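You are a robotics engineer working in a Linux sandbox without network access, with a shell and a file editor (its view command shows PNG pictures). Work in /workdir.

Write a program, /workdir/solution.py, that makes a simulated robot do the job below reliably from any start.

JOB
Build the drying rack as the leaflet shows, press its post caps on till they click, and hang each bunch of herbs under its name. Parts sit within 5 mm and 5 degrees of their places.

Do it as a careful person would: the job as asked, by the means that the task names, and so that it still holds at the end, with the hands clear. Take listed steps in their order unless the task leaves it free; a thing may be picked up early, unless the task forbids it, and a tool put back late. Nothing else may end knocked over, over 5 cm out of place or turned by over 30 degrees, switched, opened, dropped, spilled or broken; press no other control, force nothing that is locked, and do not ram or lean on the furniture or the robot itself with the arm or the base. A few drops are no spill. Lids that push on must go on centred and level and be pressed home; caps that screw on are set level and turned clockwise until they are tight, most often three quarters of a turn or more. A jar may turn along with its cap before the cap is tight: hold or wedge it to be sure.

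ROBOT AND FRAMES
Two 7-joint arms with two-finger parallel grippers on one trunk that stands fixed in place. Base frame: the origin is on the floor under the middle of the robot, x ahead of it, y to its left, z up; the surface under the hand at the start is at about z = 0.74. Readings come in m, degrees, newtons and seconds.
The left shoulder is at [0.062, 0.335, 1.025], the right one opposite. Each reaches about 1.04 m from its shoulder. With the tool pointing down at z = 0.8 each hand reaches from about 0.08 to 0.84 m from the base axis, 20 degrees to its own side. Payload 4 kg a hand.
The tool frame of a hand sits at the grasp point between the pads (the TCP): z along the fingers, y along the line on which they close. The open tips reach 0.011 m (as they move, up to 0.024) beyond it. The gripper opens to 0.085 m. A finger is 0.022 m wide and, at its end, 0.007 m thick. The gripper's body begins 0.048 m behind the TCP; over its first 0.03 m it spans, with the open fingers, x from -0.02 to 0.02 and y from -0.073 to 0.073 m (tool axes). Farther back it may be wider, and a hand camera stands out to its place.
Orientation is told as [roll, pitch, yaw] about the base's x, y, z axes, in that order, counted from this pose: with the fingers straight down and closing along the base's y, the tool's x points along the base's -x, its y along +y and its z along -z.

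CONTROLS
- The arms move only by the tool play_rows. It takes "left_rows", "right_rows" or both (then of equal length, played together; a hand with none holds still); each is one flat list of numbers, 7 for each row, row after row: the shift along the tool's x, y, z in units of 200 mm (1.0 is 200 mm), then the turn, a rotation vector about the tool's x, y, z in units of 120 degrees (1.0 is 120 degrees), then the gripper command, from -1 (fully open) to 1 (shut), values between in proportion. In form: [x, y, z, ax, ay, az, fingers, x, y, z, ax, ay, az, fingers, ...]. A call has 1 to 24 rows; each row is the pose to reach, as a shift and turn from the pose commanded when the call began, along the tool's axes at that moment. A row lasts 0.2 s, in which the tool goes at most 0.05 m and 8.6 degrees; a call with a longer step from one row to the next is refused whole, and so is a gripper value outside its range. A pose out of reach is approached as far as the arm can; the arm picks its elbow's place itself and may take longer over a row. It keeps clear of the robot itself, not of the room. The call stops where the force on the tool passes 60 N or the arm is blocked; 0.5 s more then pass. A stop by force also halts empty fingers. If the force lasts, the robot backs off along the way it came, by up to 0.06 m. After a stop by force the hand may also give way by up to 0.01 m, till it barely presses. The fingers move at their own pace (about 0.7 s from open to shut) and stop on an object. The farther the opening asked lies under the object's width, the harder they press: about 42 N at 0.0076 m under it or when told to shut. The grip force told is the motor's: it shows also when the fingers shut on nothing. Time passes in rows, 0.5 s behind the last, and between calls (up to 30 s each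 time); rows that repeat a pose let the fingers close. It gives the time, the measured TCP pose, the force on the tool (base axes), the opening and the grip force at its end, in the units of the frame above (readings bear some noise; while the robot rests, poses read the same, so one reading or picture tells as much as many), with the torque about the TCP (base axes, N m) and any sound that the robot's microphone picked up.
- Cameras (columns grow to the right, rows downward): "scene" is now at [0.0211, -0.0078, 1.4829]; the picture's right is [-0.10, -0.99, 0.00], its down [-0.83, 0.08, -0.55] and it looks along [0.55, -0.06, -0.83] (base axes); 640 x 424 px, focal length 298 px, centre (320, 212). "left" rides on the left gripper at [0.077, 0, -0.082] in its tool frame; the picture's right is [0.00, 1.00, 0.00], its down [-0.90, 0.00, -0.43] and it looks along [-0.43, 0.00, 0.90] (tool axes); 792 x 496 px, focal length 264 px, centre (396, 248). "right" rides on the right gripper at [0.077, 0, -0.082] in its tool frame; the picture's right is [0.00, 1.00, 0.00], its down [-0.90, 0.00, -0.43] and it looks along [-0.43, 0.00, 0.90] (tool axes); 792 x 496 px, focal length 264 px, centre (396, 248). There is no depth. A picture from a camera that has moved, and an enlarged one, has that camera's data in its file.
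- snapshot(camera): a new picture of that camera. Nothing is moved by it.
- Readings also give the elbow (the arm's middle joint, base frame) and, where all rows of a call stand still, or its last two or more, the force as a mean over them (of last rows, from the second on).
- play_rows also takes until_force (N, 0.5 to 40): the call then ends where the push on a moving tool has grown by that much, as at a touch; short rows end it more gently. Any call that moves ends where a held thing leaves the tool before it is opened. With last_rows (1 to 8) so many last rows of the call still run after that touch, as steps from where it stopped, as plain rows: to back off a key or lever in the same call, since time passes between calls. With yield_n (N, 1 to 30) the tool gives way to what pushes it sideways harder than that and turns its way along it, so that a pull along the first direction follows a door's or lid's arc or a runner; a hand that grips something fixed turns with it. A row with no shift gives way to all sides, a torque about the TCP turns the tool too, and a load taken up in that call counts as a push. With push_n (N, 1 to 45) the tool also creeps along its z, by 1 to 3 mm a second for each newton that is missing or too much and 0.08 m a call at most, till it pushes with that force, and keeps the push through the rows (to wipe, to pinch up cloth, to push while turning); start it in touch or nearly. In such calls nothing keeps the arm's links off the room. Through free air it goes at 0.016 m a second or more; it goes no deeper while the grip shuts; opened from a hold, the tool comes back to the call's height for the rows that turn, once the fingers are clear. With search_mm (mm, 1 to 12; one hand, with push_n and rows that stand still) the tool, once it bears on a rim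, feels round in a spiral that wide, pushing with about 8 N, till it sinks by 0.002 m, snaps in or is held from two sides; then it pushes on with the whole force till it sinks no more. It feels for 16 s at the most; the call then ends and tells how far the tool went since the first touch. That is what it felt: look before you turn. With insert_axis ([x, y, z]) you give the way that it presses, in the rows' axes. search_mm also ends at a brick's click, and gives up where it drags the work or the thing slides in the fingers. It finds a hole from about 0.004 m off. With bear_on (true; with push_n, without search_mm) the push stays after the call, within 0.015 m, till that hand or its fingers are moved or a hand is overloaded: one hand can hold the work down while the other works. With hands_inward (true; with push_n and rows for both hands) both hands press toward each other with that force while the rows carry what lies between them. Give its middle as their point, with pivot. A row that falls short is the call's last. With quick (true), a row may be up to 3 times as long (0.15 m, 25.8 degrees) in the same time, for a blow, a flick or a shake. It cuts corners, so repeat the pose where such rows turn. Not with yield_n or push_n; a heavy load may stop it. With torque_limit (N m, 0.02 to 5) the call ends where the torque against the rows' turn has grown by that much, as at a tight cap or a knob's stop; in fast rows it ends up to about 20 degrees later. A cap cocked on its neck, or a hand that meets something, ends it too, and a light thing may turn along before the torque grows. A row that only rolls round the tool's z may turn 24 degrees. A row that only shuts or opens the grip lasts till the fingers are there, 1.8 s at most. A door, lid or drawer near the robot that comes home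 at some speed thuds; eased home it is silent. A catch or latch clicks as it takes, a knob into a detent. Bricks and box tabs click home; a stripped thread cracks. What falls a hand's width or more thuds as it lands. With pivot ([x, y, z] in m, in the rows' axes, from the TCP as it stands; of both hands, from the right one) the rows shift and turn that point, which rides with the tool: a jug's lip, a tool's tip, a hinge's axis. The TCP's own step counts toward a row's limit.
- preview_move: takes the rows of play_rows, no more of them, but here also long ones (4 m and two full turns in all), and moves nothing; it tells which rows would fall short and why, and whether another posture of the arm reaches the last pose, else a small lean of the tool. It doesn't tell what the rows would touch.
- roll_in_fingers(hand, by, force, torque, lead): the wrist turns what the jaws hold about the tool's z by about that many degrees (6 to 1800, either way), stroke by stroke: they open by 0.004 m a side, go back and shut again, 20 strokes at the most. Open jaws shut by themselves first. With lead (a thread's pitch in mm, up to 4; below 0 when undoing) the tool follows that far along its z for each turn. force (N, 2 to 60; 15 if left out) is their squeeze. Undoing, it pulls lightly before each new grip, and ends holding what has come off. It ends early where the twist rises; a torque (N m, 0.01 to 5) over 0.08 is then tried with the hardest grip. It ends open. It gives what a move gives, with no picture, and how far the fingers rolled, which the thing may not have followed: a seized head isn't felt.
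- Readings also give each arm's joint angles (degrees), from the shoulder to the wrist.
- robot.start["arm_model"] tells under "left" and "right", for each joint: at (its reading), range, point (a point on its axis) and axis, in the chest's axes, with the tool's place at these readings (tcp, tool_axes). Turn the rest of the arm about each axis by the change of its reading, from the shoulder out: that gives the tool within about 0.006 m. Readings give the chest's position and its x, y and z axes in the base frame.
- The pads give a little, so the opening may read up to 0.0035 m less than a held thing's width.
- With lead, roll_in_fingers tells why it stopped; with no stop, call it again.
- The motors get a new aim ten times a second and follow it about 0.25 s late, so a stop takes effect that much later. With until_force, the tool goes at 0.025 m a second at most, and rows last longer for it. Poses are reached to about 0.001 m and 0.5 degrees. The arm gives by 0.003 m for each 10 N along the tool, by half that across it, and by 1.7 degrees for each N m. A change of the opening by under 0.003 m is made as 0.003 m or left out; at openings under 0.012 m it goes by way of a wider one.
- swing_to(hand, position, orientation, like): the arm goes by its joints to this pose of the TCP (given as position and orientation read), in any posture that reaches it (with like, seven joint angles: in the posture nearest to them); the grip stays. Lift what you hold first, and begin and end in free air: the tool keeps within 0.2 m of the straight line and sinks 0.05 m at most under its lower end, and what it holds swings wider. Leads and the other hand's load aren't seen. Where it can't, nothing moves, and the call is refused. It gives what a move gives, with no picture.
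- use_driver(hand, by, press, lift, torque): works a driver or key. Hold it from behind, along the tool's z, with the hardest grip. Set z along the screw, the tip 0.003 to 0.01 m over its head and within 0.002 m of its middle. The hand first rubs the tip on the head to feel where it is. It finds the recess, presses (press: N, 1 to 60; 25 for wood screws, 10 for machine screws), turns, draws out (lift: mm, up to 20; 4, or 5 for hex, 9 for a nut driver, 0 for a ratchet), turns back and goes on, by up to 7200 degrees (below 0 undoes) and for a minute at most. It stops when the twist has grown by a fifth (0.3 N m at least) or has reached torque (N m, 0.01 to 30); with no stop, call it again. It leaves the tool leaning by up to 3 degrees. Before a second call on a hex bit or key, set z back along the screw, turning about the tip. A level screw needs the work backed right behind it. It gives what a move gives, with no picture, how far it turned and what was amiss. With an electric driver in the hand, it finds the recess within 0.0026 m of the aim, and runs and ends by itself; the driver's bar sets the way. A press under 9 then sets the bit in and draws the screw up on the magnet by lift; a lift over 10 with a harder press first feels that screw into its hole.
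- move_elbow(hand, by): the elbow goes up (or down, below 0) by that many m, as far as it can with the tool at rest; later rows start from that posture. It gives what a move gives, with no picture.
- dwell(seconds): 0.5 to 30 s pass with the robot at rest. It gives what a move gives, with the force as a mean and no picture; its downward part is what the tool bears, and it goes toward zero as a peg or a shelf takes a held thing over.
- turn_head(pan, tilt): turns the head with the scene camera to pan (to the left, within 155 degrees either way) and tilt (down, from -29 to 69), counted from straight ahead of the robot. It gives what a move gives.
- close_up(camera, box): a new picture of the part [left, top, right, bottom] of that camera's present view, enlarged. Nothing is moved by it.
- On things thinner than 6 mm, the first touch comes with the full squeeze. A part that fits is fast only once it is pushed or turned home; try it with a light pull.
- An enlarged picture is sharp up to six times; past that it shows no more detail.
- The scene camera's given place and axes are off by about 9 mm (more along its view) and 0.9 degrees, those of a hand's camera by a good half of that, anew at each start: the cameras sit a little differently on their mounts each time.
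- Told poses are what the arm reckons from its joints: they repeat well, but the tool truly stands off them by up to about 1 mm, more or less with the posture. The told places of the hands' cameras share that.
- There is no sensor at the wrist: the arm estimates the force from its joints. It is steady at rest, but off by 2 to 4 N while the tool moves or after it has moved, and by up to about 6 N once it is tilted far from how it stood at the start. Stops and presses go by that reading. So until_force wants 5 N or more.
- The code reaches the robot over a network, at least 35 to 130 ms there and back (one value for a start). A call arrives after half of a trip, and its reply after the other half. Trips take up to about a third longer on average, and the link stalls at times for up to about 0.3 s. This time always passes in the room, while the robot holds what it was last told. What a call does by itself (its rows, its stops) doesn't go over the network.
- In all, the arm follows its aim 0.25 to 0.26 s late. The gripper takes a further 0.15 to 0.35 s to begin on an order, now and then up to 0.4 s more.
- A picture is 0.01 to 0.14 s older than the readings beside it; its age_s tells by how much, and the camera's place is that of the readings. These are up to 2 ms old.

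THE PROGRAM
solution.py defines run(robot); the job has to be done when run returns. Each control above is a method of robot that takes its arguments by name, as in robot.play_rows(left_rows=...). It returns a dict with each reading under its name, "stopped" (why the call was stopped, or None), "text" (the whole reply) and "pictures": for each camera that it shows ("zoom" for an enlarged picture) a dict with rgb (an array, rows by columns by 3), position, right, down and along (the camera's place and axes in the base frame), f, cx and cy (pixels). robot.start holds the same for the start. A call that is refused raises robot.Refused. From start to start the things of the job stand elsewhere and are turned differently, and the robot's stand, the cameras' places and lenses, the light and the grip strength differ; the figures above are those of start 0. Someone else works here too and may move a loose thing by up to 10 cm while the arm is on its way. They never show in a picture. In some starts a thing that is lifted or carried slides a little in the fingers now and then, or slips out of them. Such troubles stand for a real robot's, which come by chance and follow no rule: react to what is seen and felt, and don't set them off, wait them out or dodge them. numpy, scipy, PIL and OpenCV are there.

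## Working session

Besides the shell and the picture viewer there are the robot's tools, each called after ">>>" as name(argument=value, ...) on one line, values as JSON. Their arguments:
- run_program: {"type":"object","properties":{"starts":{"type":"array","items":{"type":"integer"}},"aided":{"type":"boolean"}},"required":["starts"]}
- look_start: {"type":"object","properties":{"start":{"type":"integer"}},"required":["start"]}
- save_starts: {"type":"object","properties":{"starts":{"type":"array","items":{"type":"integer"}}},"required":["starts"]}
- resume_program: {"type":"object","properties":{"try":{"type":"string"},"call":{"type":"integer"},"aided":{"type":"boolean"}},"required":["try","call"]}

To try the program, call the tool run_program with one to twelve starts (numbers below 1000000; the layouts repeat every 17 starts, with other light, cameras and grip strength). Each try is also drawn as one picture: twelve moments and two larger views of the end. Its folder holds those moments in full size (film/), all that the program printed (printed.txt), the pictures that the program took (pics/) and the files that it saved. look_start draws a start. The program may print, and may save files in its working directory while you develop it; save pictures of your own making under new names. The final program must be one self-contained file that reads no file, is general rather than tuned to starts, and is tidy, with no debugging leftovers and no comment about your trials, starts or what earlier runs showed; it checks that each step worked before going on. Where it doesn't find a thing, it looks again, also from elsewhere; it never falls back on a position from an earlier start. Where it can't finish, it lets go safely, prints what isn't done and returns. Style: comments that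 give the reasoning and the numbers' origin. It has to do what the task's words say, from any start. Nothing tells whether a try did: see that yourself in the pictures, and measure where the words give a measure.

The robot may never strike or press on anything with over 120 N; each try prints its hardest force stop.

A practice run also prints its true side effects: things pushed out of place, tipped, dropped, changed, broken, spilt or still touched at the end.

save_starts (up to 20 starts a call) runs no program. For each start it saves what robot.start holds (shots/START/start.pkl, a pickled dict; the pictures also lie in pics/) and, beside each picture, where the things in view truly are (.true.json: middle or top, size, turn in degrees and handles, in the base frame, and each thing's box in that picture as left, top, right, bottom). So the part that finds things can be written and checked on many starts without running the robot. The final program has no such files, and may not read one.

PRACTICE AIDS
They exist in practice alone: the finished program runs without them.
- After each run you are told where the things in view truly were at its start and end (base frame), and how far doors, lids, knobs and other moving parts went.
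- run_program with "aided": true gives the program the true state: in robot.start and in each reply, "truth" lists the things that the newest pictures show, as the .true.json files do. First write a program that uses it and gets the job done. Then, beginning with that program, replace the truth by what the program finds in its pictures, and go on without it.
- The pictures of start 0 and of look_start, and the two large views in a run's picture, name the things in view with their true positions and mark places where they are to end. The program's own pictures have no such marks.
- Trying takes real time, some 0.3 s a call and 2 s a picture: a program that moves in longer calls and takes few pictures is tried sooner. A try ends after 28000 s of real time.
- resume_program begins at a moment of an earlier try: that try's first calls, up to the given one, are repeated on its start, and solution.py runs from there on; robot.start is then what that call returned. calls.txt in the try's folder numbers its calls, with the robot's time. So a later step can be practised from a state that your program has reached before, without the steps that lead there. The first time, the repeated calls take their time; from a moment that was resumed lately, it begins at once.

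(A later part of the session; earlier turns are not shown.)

```bash
cd /workdir && cat src/40_kin.py src/45_clear.py src/50_hand.py
```

```text
# ---------------------------------------------------------------- kinematics

class Chain:
    """One arm's joints, from robot.start["arm_model"]. Joint angles are in degrees, and all
    methods work on many postures at once."""

    def __init__(self, model, chest):
        self.rest = np.array(model["at"])
        self.low, self.high = np.array(model["range"]).T
        self.points = apply(chest, model["point"])
        self.axes = unit(np.array(model["axis"]) @ chest[:3, :3].T)
        self.tool = chest @ pose(model["tcp"], Rotation.from_matrix(np.array(model["tool_axes"]).T).as_matrix())
        self.cross = np.array([np.cross(np.eye(3), a) for a in self.axes])
        self.shoulder, self.wrist = self.points[1], apply(inv(self.tool), self.points[5])
        self.span = np.linalg.norm(np.diff(self.points[[1, 3, 5]], axis=0), axis=1).sum()

    def forward(self, q):
        """Tool poses, and each joint's point and axis."""
        q = np.radians(np.atleast_2d(q) - self.rest)
        R, t = np.tile(np.eye(3), (len(q), 1, 1)), np.zeros((len(q), 3))
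        points, axes = np.zeros((2, len(q), 7, 3))
        for j, K in enumerate(self.cross):
            points[:, j], axes[:, j] = R @ self.points[j] + t, R @ self.axes[j]
            R = R @ (np.eye(3) + np.sin(q[:, j, None, None]) * K + (1 - np.cos(q[:, j, None, None])) * (K @ K))
            t = points[:, j] - R @ self.points[j]
        T = np.tile(np.eye(4), (len(q), 1, 1))
        T[:, :3, :3], T[:, :3, 3] = R @ self.tool[:3, :3], R @ self.tool[:3, 3] + t
        return T, points, axes

    def solve(self, targets, q, steps=12):
        """Damped least squares from the postures q. Returns postures, and which of them arrive."""
        q = np.array(np.atleast_2d(q), float)
        targets = np.broadcast_to(targets, (len(q), 4, 4))
        lever = np.r_[1, 1, 1, 0.3, 0.3, 0.3]  # a turn counts at the hand's length
        for step in range(steps + 1):
            T, points, axes = self.forward(q)
            spin = Rotation.from_matrix(targets[:, :3, :3] @ T[:, :3, :3].transpose(0, 2, 1)).as_rotvec()
            error = np.hstack([targets[:, :3, 3] - T[:, :3, 3], spin]) * lever
            size = np.linalg.norm(error, axis=1)
            if step == steps or size.max() < 0.2 * MM:
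                return q, size < 1 * MM
            J = np.concatenate([np.cross(axes, T[:, None, :3, 3] - points), axes], axis=2) * lever
            damping = (1e-4 + 0.1 * size ** 2)[:, None, None] * np.eye(6)
            q += np.degrees(J @ np.linalg.solve(J.transpose(0, 2, 1) @ J + damping, error[..., None]))[..., 0]

    def strain(self, q):
        """How awkward postures are: near a joint's stop, arm stretched, wrist straight, or elbow
        low or turned in. Infinite within 4 degrees of a stop or 15 of a straight elbow."""
        q = np.atleast_2d(q)
        room = np.minimum(q - self.low, self.high - q)
        elbow = self.forward(q)[1][:, 3]
        cost = np.sum(np.maximum(0, 1 - room / (30, 30, 30, 20, 30, 25, 25)) ** 2, axis=1) * 3
        cost += np.maximum(0, 1 - q[:, 3] / 45) ** 2 * 6 + np.maximum(0, 1 - np.abs(q[:, 5]) / 25) ** 2
        cost += ((self.shoulder[2] + 0.42 - elbow[:, 2]) / 0.35) ** 2 + (q[:, 2] / 130) ** 2
        cost += (np.maximum(0, 0.2 - elbow[:, 1] * np.sign(self.shoulder[1])) / 0.2) ** 2
        return np.where((room.min(1) > 4) & (q[:, 3] > 15), cost, np.inf)

    def reaches(self, poses):
        return np.linalg.norm(np.array([apply(T, self.wrist) for T in poses]) - self.shoulder, axis=1).max() < self.span

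    def postures(self, target):
        """Different postures that reach a pose, the easiest first."""
        limits = (-70, 10, -60, 40, -150, -100, -170), (70, 80, 60, 120, 150, 100, 170)
        q, arrived = self.solve(target, np.random.default_rng(0).uniform(*limits, (60, 7)), 20)
        q = wrap(q)
        cost = np.where(arrived, self.strain(q), np.inf)
        kept = []
        for i in np.argsort(cost)[:np.isfinite(cost).sum()]:
            if all(np.abs(q[i] - k).max() > 12 for k in kept):
                kept.append(q[i])
        return np.array(kept).reshape(-1, 7)

    def trace(self, q, poses):
        """The postures (steps, starts, 7) through which the arm follows poses from each start q,
        and the greatest strain on each way. The arm moves its joints as little as it can."""
        steps, fine = [np.atleast_2d(q)], True
        for T in poses:
            q, arrived = self.solve(T, steps[-1], 5)
            fine &= arrived & (np.abs(q - steps[-1]).max(1) < 25)
            steps.append(q)
        steps = np.array(steps[1:])
        return steps, np.where(fine, self.strain(steps.reshape(-1, 7)).reshape(len(steps), -1).max(0), np.inf)


def stride(A, B, step, degrees):
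    """How many steps of this length and turn lie between two poses."""
    distance, angle = apart(A, B)
    return max(distance / step, angle / degrees)


def straight(poses, step=0.03, degrees=6):
    """Poses close together along the straight moves from each of these to the next."""
    filled = [poses[0]]
    for A, B in zip(poses, poses[1:]):
        count = int(stride(A, B, step, degrees)) + 1
        filled += [between(A, B, (i + 1) / count) for i in range(count)]
    return filled


def paced(poses, step, degrees):
    """Rows along poses, none longer than these steps, speeding up and slowing down over two
    rows. Each list is for one call, and repeats its last row so that the arm settles."""
    way = np.cumsum([0] + [stride(A, B, step, degrees) + 1e-9 for A, B in zip(poses, poses[1:])])
    calls = int(way[-1] / 20) + 1
    for part in range(calls):
        length = way[-1] / calls
        count = int(np.ceil(length)) + (2 if length > 2 else 1 if length > 0.3 else 0)
        speeds = np.minimum(np.minimum(np.arange(count) + 1, count - np.arange(count)), 3)
        marks = np.interp(length * (part + np.cumsum(speeds) / speeds.sum()), way, np.arange(len(poses)))
        index = np.minimum(marks.astype(int), len(poses) - 2)
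        rows = [between(poses[i], poses[i + 1], mark - i) for i, mark in zip(index, marks)]
        yield rows + rows[-1:]


# ---------------------------------------------------------------- keeping clear

def hand_balls(opening):
    """A gripper with its camera and wrist as balls (x, y, z, radius) in the tool frame."""
    y, z = opening / 2 / MM, tip_reach(opening) / MM
    balls = [(0, 0, -92, 42), (0, 0, -130, 47), (0, 0, -175, 50), (0, 0, -220, 50), (0, 0, -265, 52),
             (77, 0, -90, 24), (50, 0, -112, 26), (-45, 0, -100, 22)]
    for s in (-1, 1):
        balls += [(x, s * (y + 3.8), z - back, 3.8) for x in (-7.2, 0, 7.2) for back in (3.8, 13, 22, 31)]
        balls += [(0, s * (y + 14), z - 47, 14), (60, s * 25, -155, 33), (0, s * 22, -68, 22)]
        balls += [(x, s * (0.6 * y + 34), -62, 15) for x in (-6, 6)]
    return np.array(balls) * MM


def placed(balls, poses):
    """Balls given in a frame, for each of that frame's poses."""
    poses = np.reshape(poses, (-1, 4, 4))
    centres = balls[:, :3] @ poses[:, :3, :3].transpose(0, 2, 1) + poses[:, None, :3, 3]
    return np.concatenate([centres, np.broadcast_to(balls[:, 3:], centres.shape[:2] + (1,))], axis=2)


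def behind(balls, points, eye):
    """Which points the balls hide from eye."""
    far, near = np.linalg.norm(points - eye, axis=1), np.linalg.norm(balls[:, :3] - eye, axis=1)
    cone = np.sqrt(np.maximum(0, 1 - (balls[:, 3] / near) ** 2)).astype(np.float32)
    cosines = unit(points - eye).astype(np.float32) @ unit(balls[:, :3] - eye).T.astype(np.float32)
    return ((cosines > cone) & (far[:, None] > near)).any(1)


class Obstacles:
    """What a hand must keep clear of: things as (boxes, pose), and balls."""

    FAR = 0.04  # wider gaps are not told apart

    def __init__(self, things, balls):
        boxes = [(apply(T, box.mean(0)), T[:3, :3], np.ptp(box, axis=0) / 2, 0) for some, T in things for box in some]
        boxes += [(ball[:3], np.eye(3), np.zeros(3), ball[3]) for ball in balls]
        self.centres, self.axes, self.halves, self.radii = map(np.array, zip(*boxes))
        self.sizes = np.linalg.norm(self.halves, axis=1) + self.radii

    def gap(self, balls):
        """The least gap for each set of balls (sets, balls, 4)."""
        flat = balls.reshape(-1, 4)
        b, o = np.nonzero(cdist(flat[:, :3], self.centres) < flat[:, 3:] + self.sizes + self.FAR)
        local = np.einsum("ni,nij->nj", flat[b, :3] - self.centres[o], self.axes[o])
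        gaps = np.linalg.norm(np.maximum(np.abs(local) - self.halves[o], 0), axis=1) - flat[b, 3] - self.radii[o]
        least = np.full(len(balls), self.FAR)
        np.minimum.at(least, b // balls.shape[1], gaps)
        return least


# ---------------------------------------------------------------- the robot

DOWN = turn(Y, 180)  # the tool at orientation [0, 0, 0]
OPEN = 0.085


class Trouble(Exception):
    """A step did not go as planned."""


class Body:
    """The robot with its latest readings."""

    def __init__(self, robot):
        self.robot, self.reading = robot, robot.start
        self.hands = [Hand(self, "left"), Hand(self, "right")]
        self.scene = Camera(self, "scene")

    def call(self, control, **arguments):
        reply = getattr(self.robot, control)(**arguments)
        if "time" in reply:  # a picture comes without readings
            self.reading = reply
            for hand in self.hands:
                hand.tool = hand.read_tool()
        return reply


class Camera:
    """A camera on a hand or on the head, with the correction of its told place."""

    def __init__(self, body, name, hand=None):
        self.body, self.name, self.hand = body, name, hand
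        self.mount = np.eye(4)
        self.table = None  # the bare table's colour in this camera
        self.first = View(self, body.robot.start["pictures"][name])
        self.told = inv(self.carrier()) @ self.first.T

    def carrier(self):
        return self.hand.tool if self.hand else np.eye(4)

    def place(self):
        return self.carrier() @ self.told @ self.mount

    def look(self, points=None):
        """A new view: the whole picture, or as enlarged as will still show the points."""
        whole, box = self.first.size, None
        if points is not None:
            uv = np.clip(self.first.project(points, self.place())[0], 0, whole)
            size = whole * max((np.ptp(uv, axis=0) / whole).max() * 1.1, 1 / 6)  # sharp up to six times
            if size[0] < 0.8 * whole[0]:
                corner = np.clip((uv.min(0) + uv.max(0) - size) / 2, 0, whole - size)
                box = [int(v) for v in np.r_[corner, corner + size]]
        reply = self.body.call("close_up", camera=self.name, box=box) if box else self.body.call("snapshot", camera=self.name)
        picture = reply["pictures"]["zoom" if box else self.name]
        if self.hand:  # the arm may have settled since its last reading
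            self.hand.tool = camera_pose(picture) @ inv(self.told)
        else:
            self.told = camera_pose(picture)
        return View(self, picture, self.mount, self.blocked())

    def blocked(self):
        """A test for what the robot hides from this camera as it stands now."""
        balls = np.vstack([h.limbs(h.q)[0] if h is self.hand else h.balls(h.q, False)[0] for h in self.body.hands])
        if not self.hand:
            return lambda points, eye: behind(balls, points, eye)
        into, fingers = inv(self.hand.tool), finger_boxes(self.hand.width)
        return lambda points, eye: behind(balls, points, eye) | hidden(fingers, apply(into, points), apply(into, eye))


class Hand:
    """One arm with its gripper. load is the part it holds, and grip that part's pose in the tool frame."""

    def __init__(self, body, name):
        self.body, self.name = body, name
        start = body.reading
        self.chain = Chain(start["arm_model"][name], pose(start["chest position"], np.array(start["chest axes"]).T))
        self.side = np.sign(self.chain.shoulder[1])
        self.opening, self.load, self.grip = OPEN, None, None
        self.tool = self.read_tool()
        self.camera = Camera(body, name, self)

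    def read(self, what):
        return np.array(self.body.reading[f"{self.name}_{what}"])

    def read_tool(self):
        R = Rotation.from_euler("xyz", self.read("orientation"), degrees=True).as_matrix()
        return pose(self.read("position"), R) @ DOWN

    @property
    def q(self):
        return self.read("joint angles")

    @property
    def width(self):
        return float(self.read("width"))

    @property
    def other(self):
        return self.body.hands[self is self.body.hands[0]]

    def limbs(self, q):
        """Upper arm and forearm as balls, for each posture."""
        shoulder, elbow, wrist = self.chain.forward(q)[1][:, [1, 3, 5]].transpose(1, 0, 2)
        centres = [a + t * (b - a) for a, b, count in ((shoulder, elbow, 6), (elbow, wrist, 5))
                   for t in np.arange(1, count + 1) / count]
        return np.concatenate([np.stack(centres, axis=1), np.full((len(elbow), len(centres), 1), 0.062)], axis=2)

    def balls(self, q, loaded=True):
        """The whole arm as balls, with what it holds, for each posture."""
        balls = hand_balls(self.width if self.load else max(self.width, self.opening))
        if self.load and loaded:
            balls = np.vstack([balls, placed(self.load.kind.balls, self.grip)[0]])
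        return np.concatenate([self.limbs(q), placed(balls, self.chain.forward(q)[0])], axis=1)

    # ---- moves along a given way

    def play(self, poses, **options):
        """One call's rows through these poses of the TCP. Returns why it stopped, or None."""
        moves = [untwist(inv(self.tool) @ T) for T in poses]
        rows = [[*(x[:3] / 0.2), *(np.degrees(x[3:]) / 120), 1 - 2 * self.opening / OPEN] for x in moves]
        return self.body.call("play_rows", **{f"{self.name}_rows": np.ravel(rows).tolist()}, **options)["stopped"]

    def follow(self, poses, step=0.045, degrees=8.0):
        """Goes through poses in free air, by at most these steps a row."""
        for rows in paced([self.tool] + list(poses), step, degrees):
            stopped = self.play(rows)
            if stopped or stride(self.tool, rows[-1], 0.01, 3) > 1:
                raise Trouble(f"the {self.name} arm fell short of its way ({stopped})")

    def go(self, T, step=0.025):
        self.follow([T], step, 6.0)

    def hone(self, T, tolerance=0.15 * MM):
        """Goes to T, and corrects until the readings agree."""
        for _ in range(4):
            if stride(self.tool, T, tolerance, 0.1) < 1:
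                break
            self.go(T, 0.01)

    def feel(self, T, force, step=1.5 * MM):
        """Creeps to T, or until the push grows by force. Tells whether it met something. A stop
        takes 0.25 s, so at 1.5 mm a row the arm (0.3 mm per N) presses some 6 N harder."""
        poses = straight([self.tool, T], step, 2)[1:]
        return any(self.play(poses[i:i + 24], until_force=force) for i in range(0, len(poses), 24))

    def fingers(self, opening):
        """Opens or shuts the fingers; a single row lasts till they are there."""
        self.opening = float(np.clip(opening, 0, OPEN))
        self.play([self.tool])

    # ---- moves by a way of its own

    def ways(self, poses, obstacles):
        """Postures at the first pose from which straight moves reach the others, with their strains."""
        q = self.chain.postures(poses[0])[:10] if self.chain.reaches(poses) else []
        return self.usable(q, poses, obstacles) if len(q) else (np.zeros((0, 7)), np.zeros(0))

    def usable(self, q, poses, obstacles):
        steps, strain = self.chain.trace(q, straight(poses))
        clear = obstacles.gap(self.limbs(steps.reshape(-1, 7))).reshape(len(steps), -1).min(0) > 0.005
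        strain = strain + (steps[0, :, 5] < 0)  # to bend the wrist the other way takes a swing
        good = clear & np.isfinite(strain)
        return np.atleast_2d(q)[good], strain[good]

    def route(self, goal, obstacles):
        """Postures that lead clear of the obstacles to the goal when joined by even turns of the
        joints, or None. They are picked from postures above both ends and nearer the robot."""
        ends = np.array([self.q, goal])
        mixed = ends[0] + np.array([0, 0, 0.3, 0.5, 0.7, 1, 1])[:, None] * (ends[1] - ends[0])
        seeds, targets = [], []
        for q, T in zip(mixed[1:-1], self.chain.forward(mixed[1:-1])[0]):
            for back, out, up in itertools.product((0, 0.1, 0.2), (0, 0.15), (0, 0.07, 0.15, 0.25, 0.35)):
                seeds.append(q)
                targets.append(shift(-back, out * self.side, up) @ T)
        vias, arrived = self.chain.solve(np.array(targets), seeds)
        gaps = obstacles.gap(self.balls(ends))
        vias = vias[arrived & np.isfinite(self.chain.strain(vias)) & (obstacles.gap(self.balls(vias)) > 0.03)]
        nodes = np.vstack([ends, vias])
        places = self.chain.forward(nodes)[0][:, :3, 3]
        lengths = cdist(nodes, nodes) + 200 * cdist(places, places) + 15  # degrees; a corner costs 15
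        checked = set()
        for _ in range(150):
            before = dijkstra(lengths, indices=0, return_predecessors=True)[1]
            chain = [1]
            while before[chain[-1]] >= 0:
                chain.append(before[chain[-1]])
            if chain[-1] != 0:
                return None
            for a, b in zip(chain, chain[1:]):
                if (a, b) not in checked:
                    path = joint_path(nodes[[a, b]])
                    # 25 mm all along, but no more near an end than that end has itself.
                    near = cdist(self.chain.forward(path)[0][:, :3, 3], places[:2])
                    if (obstacles.gap(self.balls(path)) < np.minimum(0.025, (gaps - 2 * MM + near / 4).min(1))).any():
                        lengths[a, b] = lengths[b, a] = np.inf
                        break
                    checked.add((a, b))
            else:
                return nodes[chain[::-1]]
        return None

    def travel(self, poses, obstacles):
        """Goes round the obstacles to the first pose, in a posture fit for straight moves to the others."""
        goals, strains = self.ways(poses, obstacles)
        order = np.argsort(strains + np.linalg.norm(goals - self.q, axis=1) / 150)[:3]
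        routes = [nodes for nodes in (self.route(goals[i], obstacles) for i in order[:2]) if nodes is not None]
        if not routes:
            raise Trouble(f"the {self.name} arm finds no way")
        for nodes in routes:
            tools = list(self.chain.forward(joint_path(nodes))[0][1:-1]) + poses[:1]
            # Rows leave the elbow to the arm; they will do if it then arrives as fit as planned.
            steps, strain = self.chain.trace(self.q, tools)
            then = self.usable(steps[-1], poses, obstacles)[1]
            clear = obstacles.gap(self.limbs(steps[:, 0])).min() > 0.005
            if np.isfinite(strain[0]) and clear and len(then) and then[0] < strains[order[0]] + 0.8:
                note("rows", self.name, len(nodes), "to", steps[-1, 0], "strain", then[0], strains[order[0]])  # dev
                return self.follow(tools)
        note("swing", self.name, len(routes[0]), self.q, "to", routes[0][-1], strains[order[0]])  # dev
        for q in joint_path(routes[0], 70)[1:]:
            self.swing(q)
        self.go(poses[0])

    def swing(self, q):
        T = self.chain.forward(q)[0][0] @ DOWN
        angles = Rotation.from_matrix(T[:3, :3]).as_euler("xyz", degrees=True)
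        try:
            self.body.call("swing_to", hand=self.name, position=T[:3, 3].tolist(), orientation=angles.tolist(), like=q.tolist())
        except self.body.robot.Refused as refusal:
            raise Trouble(f"the {self.name} arm cannot swing ({refusal})") from refusal


def joint_path(nodes, step=4):
    """Postures at most step degrees apart along even turns from node to node."""
    parts = [np.linspace(a, b, int(np.abs(b - a).max() / step) + 2)[1:] for a, b in zip(nodes, nodes[1:])]
    return np.vstack([nodes[:1]] + parts)
```

```bash
cd /workdir && cat dev/build.py dev/tail.py dev/replay.py dev/t_sv.py dev/x_survey.py dev/truth.py dev/mont.py dev/show.py; nproc; free -g
```

```text
"""build.py clean | dev [extra.py]"""
import sys,glob,re
src=''.join(open(f).read() for f in sorted(glob.glob('/workdir/src/[0-9]*.py')))
if sys.argv[1]=='clean':
    src=''.join(l for l in src.splitlines(True) if not l.rstrip().endswith('# dev')).rstrip()+'\n'
    assert 'note(' not in src
else:
    for f in sys.argv[2:]: src+='\n\n'+open(f).read()
    src+='\n\n'+open('/workdir/dev/tail.py').read()
compile(src,'solution.py','exec')
open('/workdir/solution.py','w').write(src); print(len(src.splitlines()),'lines')
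import pickle as _pk, time as _tm, traceback as _tb
np.set_printoptions(suppress=True,precision=2,linewidth=200)
_L=[]; _S={'t':0,'pics':0}; _F=open('notes.txt','w')
def note(*a):
    print(f'[{len(_L)} p{_S["pics"]} {_S["t"]:.0f}s]',*[round(float(x),2) if isinstance(x,(float,np.floating)) else x for x in a],file=_F,flush=True)
def _light(r):
    r=dict(r); r['pictures']={k:{a:b for a,b in p.items() if a!='rgb'} for k,p in r.get('pictures',{}).items()}; return r
class _Proxy:
    def __init__(s,robot): s._r=robot; s.start=robot.start; s.Refused=robot.Refused
    def __getattr__(s,name):
        def f(**kw):
            try: r=getattr(s._r,name)(**kw)
            except s.Refused as e:
                _L.append((name,kw,dict(refused=str(e)))); raise
            _S['t']=r.get('time',_S['t']); _S['pics']+=bool(r.get('pictures'))
            _L.append((name,kw,_light(r))); return r
        return f
_run=run
def run(robot):
    t0=_tm.time(); c0=_tm.process_time()
    try: _run(_Proxy(robot))
    except Exception: print(_tb.format_exc()[-700:])
    finally:
        _pk.dump((_light(robot.start),_L),open('log.pkl','wb'))
        print('real',round(_tm.time()-t0),'cpu',round(_tm.process_time()-c0),'calls',len(_L),_S)
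exec(open('/workdir/dev/load.py').read())
import os
def note(*a): print(*[round(float(x),2) if isinstance(x,(float,np.floating)) else x for x in a],flush=True)
class End(Exception): pass
def load_run(d):
    start,L=pickle.load(open(d+'/log.pkl','rb'))
    for k,p in start['pictures'].items(): p['rgb']=cv2.imread(f'{d}/pics/000_{k}.png')[:,:,::-1]
    files=[f for f in sorted(glob.glob(d+'/pics/*.png')) if '/000_' not in f]; i=0
    for n,kw,r in L:
        for p in r.get('pictures',{}).values(): p['file']=files[i]; i+=1
    return start,L
class Replay:
    class Refused(Exception): pass
    def __init__(s,d): s.start,s.L=load_run(d); s.i=0
    def __getattr__(s,name):
        def f(**kw):
            if s.i>=len(s.L): raise End('log ends')
            n,k,r=s.L[s.i]; s.i+=1
            if n!=name: raise End(f'call {s.i}: {name} but log has {n}')
            if 'refused' in r: raise s.Refused(r['refused'])
            r=dict(r); r['pictures']={a:dict(p,rgb=cv2.imread(p['file'])[:,:,::-1]) for a,p in r['pictures'].items()}
            return r
        return f
def all_views(d):
    """every picture of a run as a View, with the body's state at that moment"""
    R=Replay(d); body=Body(R); out=[]
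    for n,kw,r in R.L:
        if 'refused' in r: R.i+=1; continue
        if n in('snapshot','close_up'):
            cam=body.scene if kw['camera']=='scene' else body.hands[kw['camera']=='right'].camera
            rep=body.call(n); p=list(rep['pictures'].values())[0]
            if cam.hand: cam.hand.tool=camera_pose(p)@inv(cam.told)
            v=View(cam,p,np.eye(4),cam.blocked()); v.tool=cam.hand.tool if cam.hand else None; v.width=cam.hand.width if cam.hand else None; v.call=R.i; out.append(v)
        else: body.call(n)
    return body,out
exec(open('/workdir/dev/replay.py').read())
ims=[]
for d in sorted(glob.glob('/workdir/runs/010_*')):
    body,V=all_views(d); print(d,open(d+'/notes.txt').readline().strip())
    H=V[1:5]
    for v in H[:2]:
        m=calibrate_on_pads(v,v.tool,v.width)
        for u in H:
            if u.camera is v.camera: u.T=u.T@m
    plan=Plan((0.2,-0.75),(1.2,0.75),3*MM); t=time.time()
    P=plan.points(0.752)
    th=np.nan_to_num(colours(H,P,of='things'),nan=0.5).reshape(plan.shape)
    to=np.nan_to_num(colours(H,P)).reshape(plan.shape+(3,)); print(time.time()-t)
    ims.append(np.dstack([th,np.clip(0.5+to[...,0]/2,0,1),np.clip(to[...,1],0,1)])[::-1,::-1]*255)
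mont([i.astype(np.uint8).copy() for i in ims],'/workdir/pics/m.png',3,1.2,1)
def overlook(hand, x, y, z, yaw=0):
    R = turn(Z, 180 + yaw) @ DOWN @ turn(Y, 25.5)
    return shift(x, y, z) @ R @ pose(-hand.camera.told[:3, 3])
def run(robot):
    body=Body(robot); L,R=body.hands
    room=[(np.array([[(0.2,-1,0),(1.5,1,0.79)],[(0.72,-1,0),(1.5,0.1,1.0)],[(0.95,-1,0),(1.5,1,2)],[(-0.2,-0.42,0),(0.13,0.42,0.89)],[(-0.1,-0.08,0),(0.08,0.08,1.6)]]),np.eye(4))]
    def to(h,T): h.travel([T],Obstacles(room,h.other.balls(h.other.q)[0]))
    body.call('turn_head',pan=0,tilt=50)
    v=body.scene.look()
    plan=Plan((0.15,-0.9),(1.25,0.9),0.01); P=plan.points(0.74)
    bare=(colours([v],P,of='things')[:,0]<0.3).reshape(plan.shape)
    bare=cv2.morphologyEx(bare.astype(np.uint8),cv2.MORPH_OPEN,np.ones((3,3)))>0
    lo,hi=np.percentile(P[bare.ravel()],[0.5,99.5],axis=0); note(lo,hi)
    xf,yc=lo[0],(lo[1]+hi[1])/2
    for h in (R,L):
        to(h,shift(xf+0.09,yc+0.28*h.side,1.07)@DOWN); h.camera.look()
    for h in (R,L):
        to(h,overlook(h,xf+0.27,yc+0.25*h.side,1.17)); h.camera.look()
    for h in (L,R): to(h,shift(0.32,0.52*h.side,1.08)@turn(Z,180+45*h.side)@DOWN)
    body.scene.look()
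    body.scene.look(np.array([(xf+0.1,0.2,0.74),(xf+0.5,-0.2,0.74),(xf+0.1,-0.2,0.74)]))
import json,glob
def truth(n):
    out=[]
    for k in range(n%17,37,17):
        for f in glob.glob(f'/workdir/shots/{k}/pics/*.true.json'):
            for t in json.load(open(f))['things']:
                if not any(o['name']==t['name'] and sum((a-b)**2 for a,b in zip(o['centre'],t['centre']))<1e-4 for o in out) and (k==n or n>36 or True):
                    t=dict(t,src=k); out.append(t)
    return out
def truth1(n):
    out=[]
    for f in glob.glob(f'/workdir/shots/{n}/pics/*.true.json'):
        for t in json.load(open(f))['things']:
            if not any(o['name']==t['name'] and o['centre']==t['centre'] for o in out): out.append(t)
    return out
import sys, cv2, numpy as np
def mont(files,out,cols=2,scale=1.0,gamma=1.0):
    ims=[cv2.imread(f) if isinstance(f,str) else f for f in files]
    ims=[cv2.resize(i,None,fx=scale,fy=scale,interpolation=cv2.INTER_AREA if scale<1 else cv2.INTER_CUBIC) for i in ims]
    h=max(i.shape[0] for i in ims); w=max(i.shape[1] for i in ims)
    rows=(len(ims)+cols-1)//cols
    M=np.zeros((rows*h,cols*w,3),np.uint8)
    for k,i in enumerate(ims):
        M[k//cols*h:k//cols*h+i.shape[0],k%cols*w:k%cols*w+i.shape[1]]=i
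    if gamma!=1: M=(255*(M/255.)**gamma).astype(np.uint8)
    cv2.imwrite(out,M)
if __name__=='__main__':
    out,cols,scale,gamma=sys.argv[1:5]
    mont(sys.argv[5:],out,int(cols),float(scale),float(gamma))
import sys,pickle,cv2,numpy as np
sys.path.insert(0,'/workdir/dev')
from mont import mont
L=pickle.load(open(sys.argv[1]+'/log.pkl','rb'))
idx=[int(a) for a in sys.argv[4:]]
ims=[]
for i in idx:
    im=L[i]['pic']['rgb'][:,:,::-1].copy(); cv2.putText(im,f"{i} {L[i]['tag']}",(5,20),0,0.7,(0,255,255),2); ims.append(im)
mont(ims,'/workdir/pics/m.png',int(sys.argv[2]),float(sys.argv[3]),0.8)
2
               total        used        free      shared  buff/cache   available
Mem:               3           0           3           0           0           3
Swap:              0           0           0
```

View /workdir/start0/pics/000_scene.png

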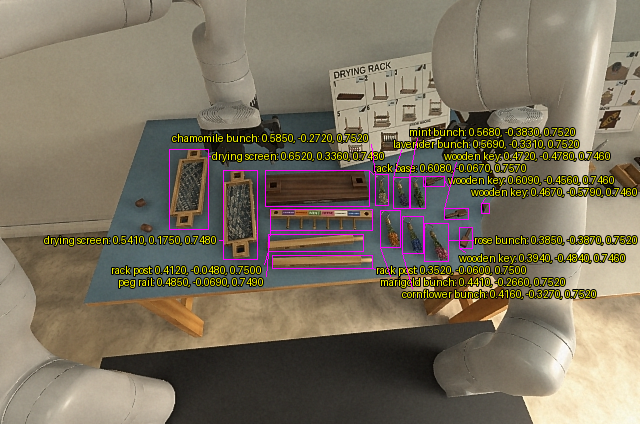

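```bash
cd /workdir && cat dev/load.py; ls runs/010_start1 runs/010_start1/pics pics | head -80; for s in 1 11 16 9; do f=$(ls runs/010_start$s/pics/*.png | grep -v 000_ | head -1); echo $f; done > /tmp/l.txt; python3 dev/mont.py pics/m.png 2 1 1 $(cat /tmp/l.txt)
```

```text
import pickle,sys,glob,time,json
for f in sorted(glob.glob('/workdir/src/[1-9]*.py')): exec(compile(open(f).read(),f,'exec'))
sys.path.insert(0,'/workdir/dev'); from mont import mont
np.set_printoptions(suppress=True,precision=2,linewidth=170)
R0=np.diag([-1.,1,-1])
def toolof(r,h): return pose(r[h+'_position'],Rotation.from_euler('xyz',r[h+'_orientation'],degrees=True).as_matrix()@R0)
def overlay(v,items,scale=1):
    im=np.clip(255*(v.smooth[:,:,::-1]/255)**0.8,0,255).astype(np.uint8).copy()
    if scale!=1: im=cv2.resize(im,None,fx=scale,fy=scale,interpolation=cv2.INTER_CUBIC)
    for s,T in items:
        e=Edges(v,s,T,1.5*MM,[o for o in items if o[1] is not T])
        if not len(e.uv): continue
        p,w=e.nearest(0*e.step,0.35*MM)
        for uv,ww in zip(e.uv,w): cv2.circle(im,tuple(int(round(((c+.5)*scale-.5)*16)) for c in uv),16,(0,255,0) if ww>.25 else (0,0,255),-1,cv2.LINE_AA,4)
    return im
pics:
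m.png
m0.png
m1.png
m2.png

runs/010_start1:
calls.txt
film
film.png
log.pkl
notes.txt
pics
printed.txt
solution.py

runs/010_start1/pics:
000_left.json
000_left.png
000_right.json
000_right.png
000_scene.json
000_scene.png
002_scene.json
002_scene.png
007_right.json
007_right.png
010_left.json
010_left.png
014_right.json
014_right.png
018_left.json
018_left.png
022_scene.json
022_scene.png
023_zoom.json
023_zoom.png
```

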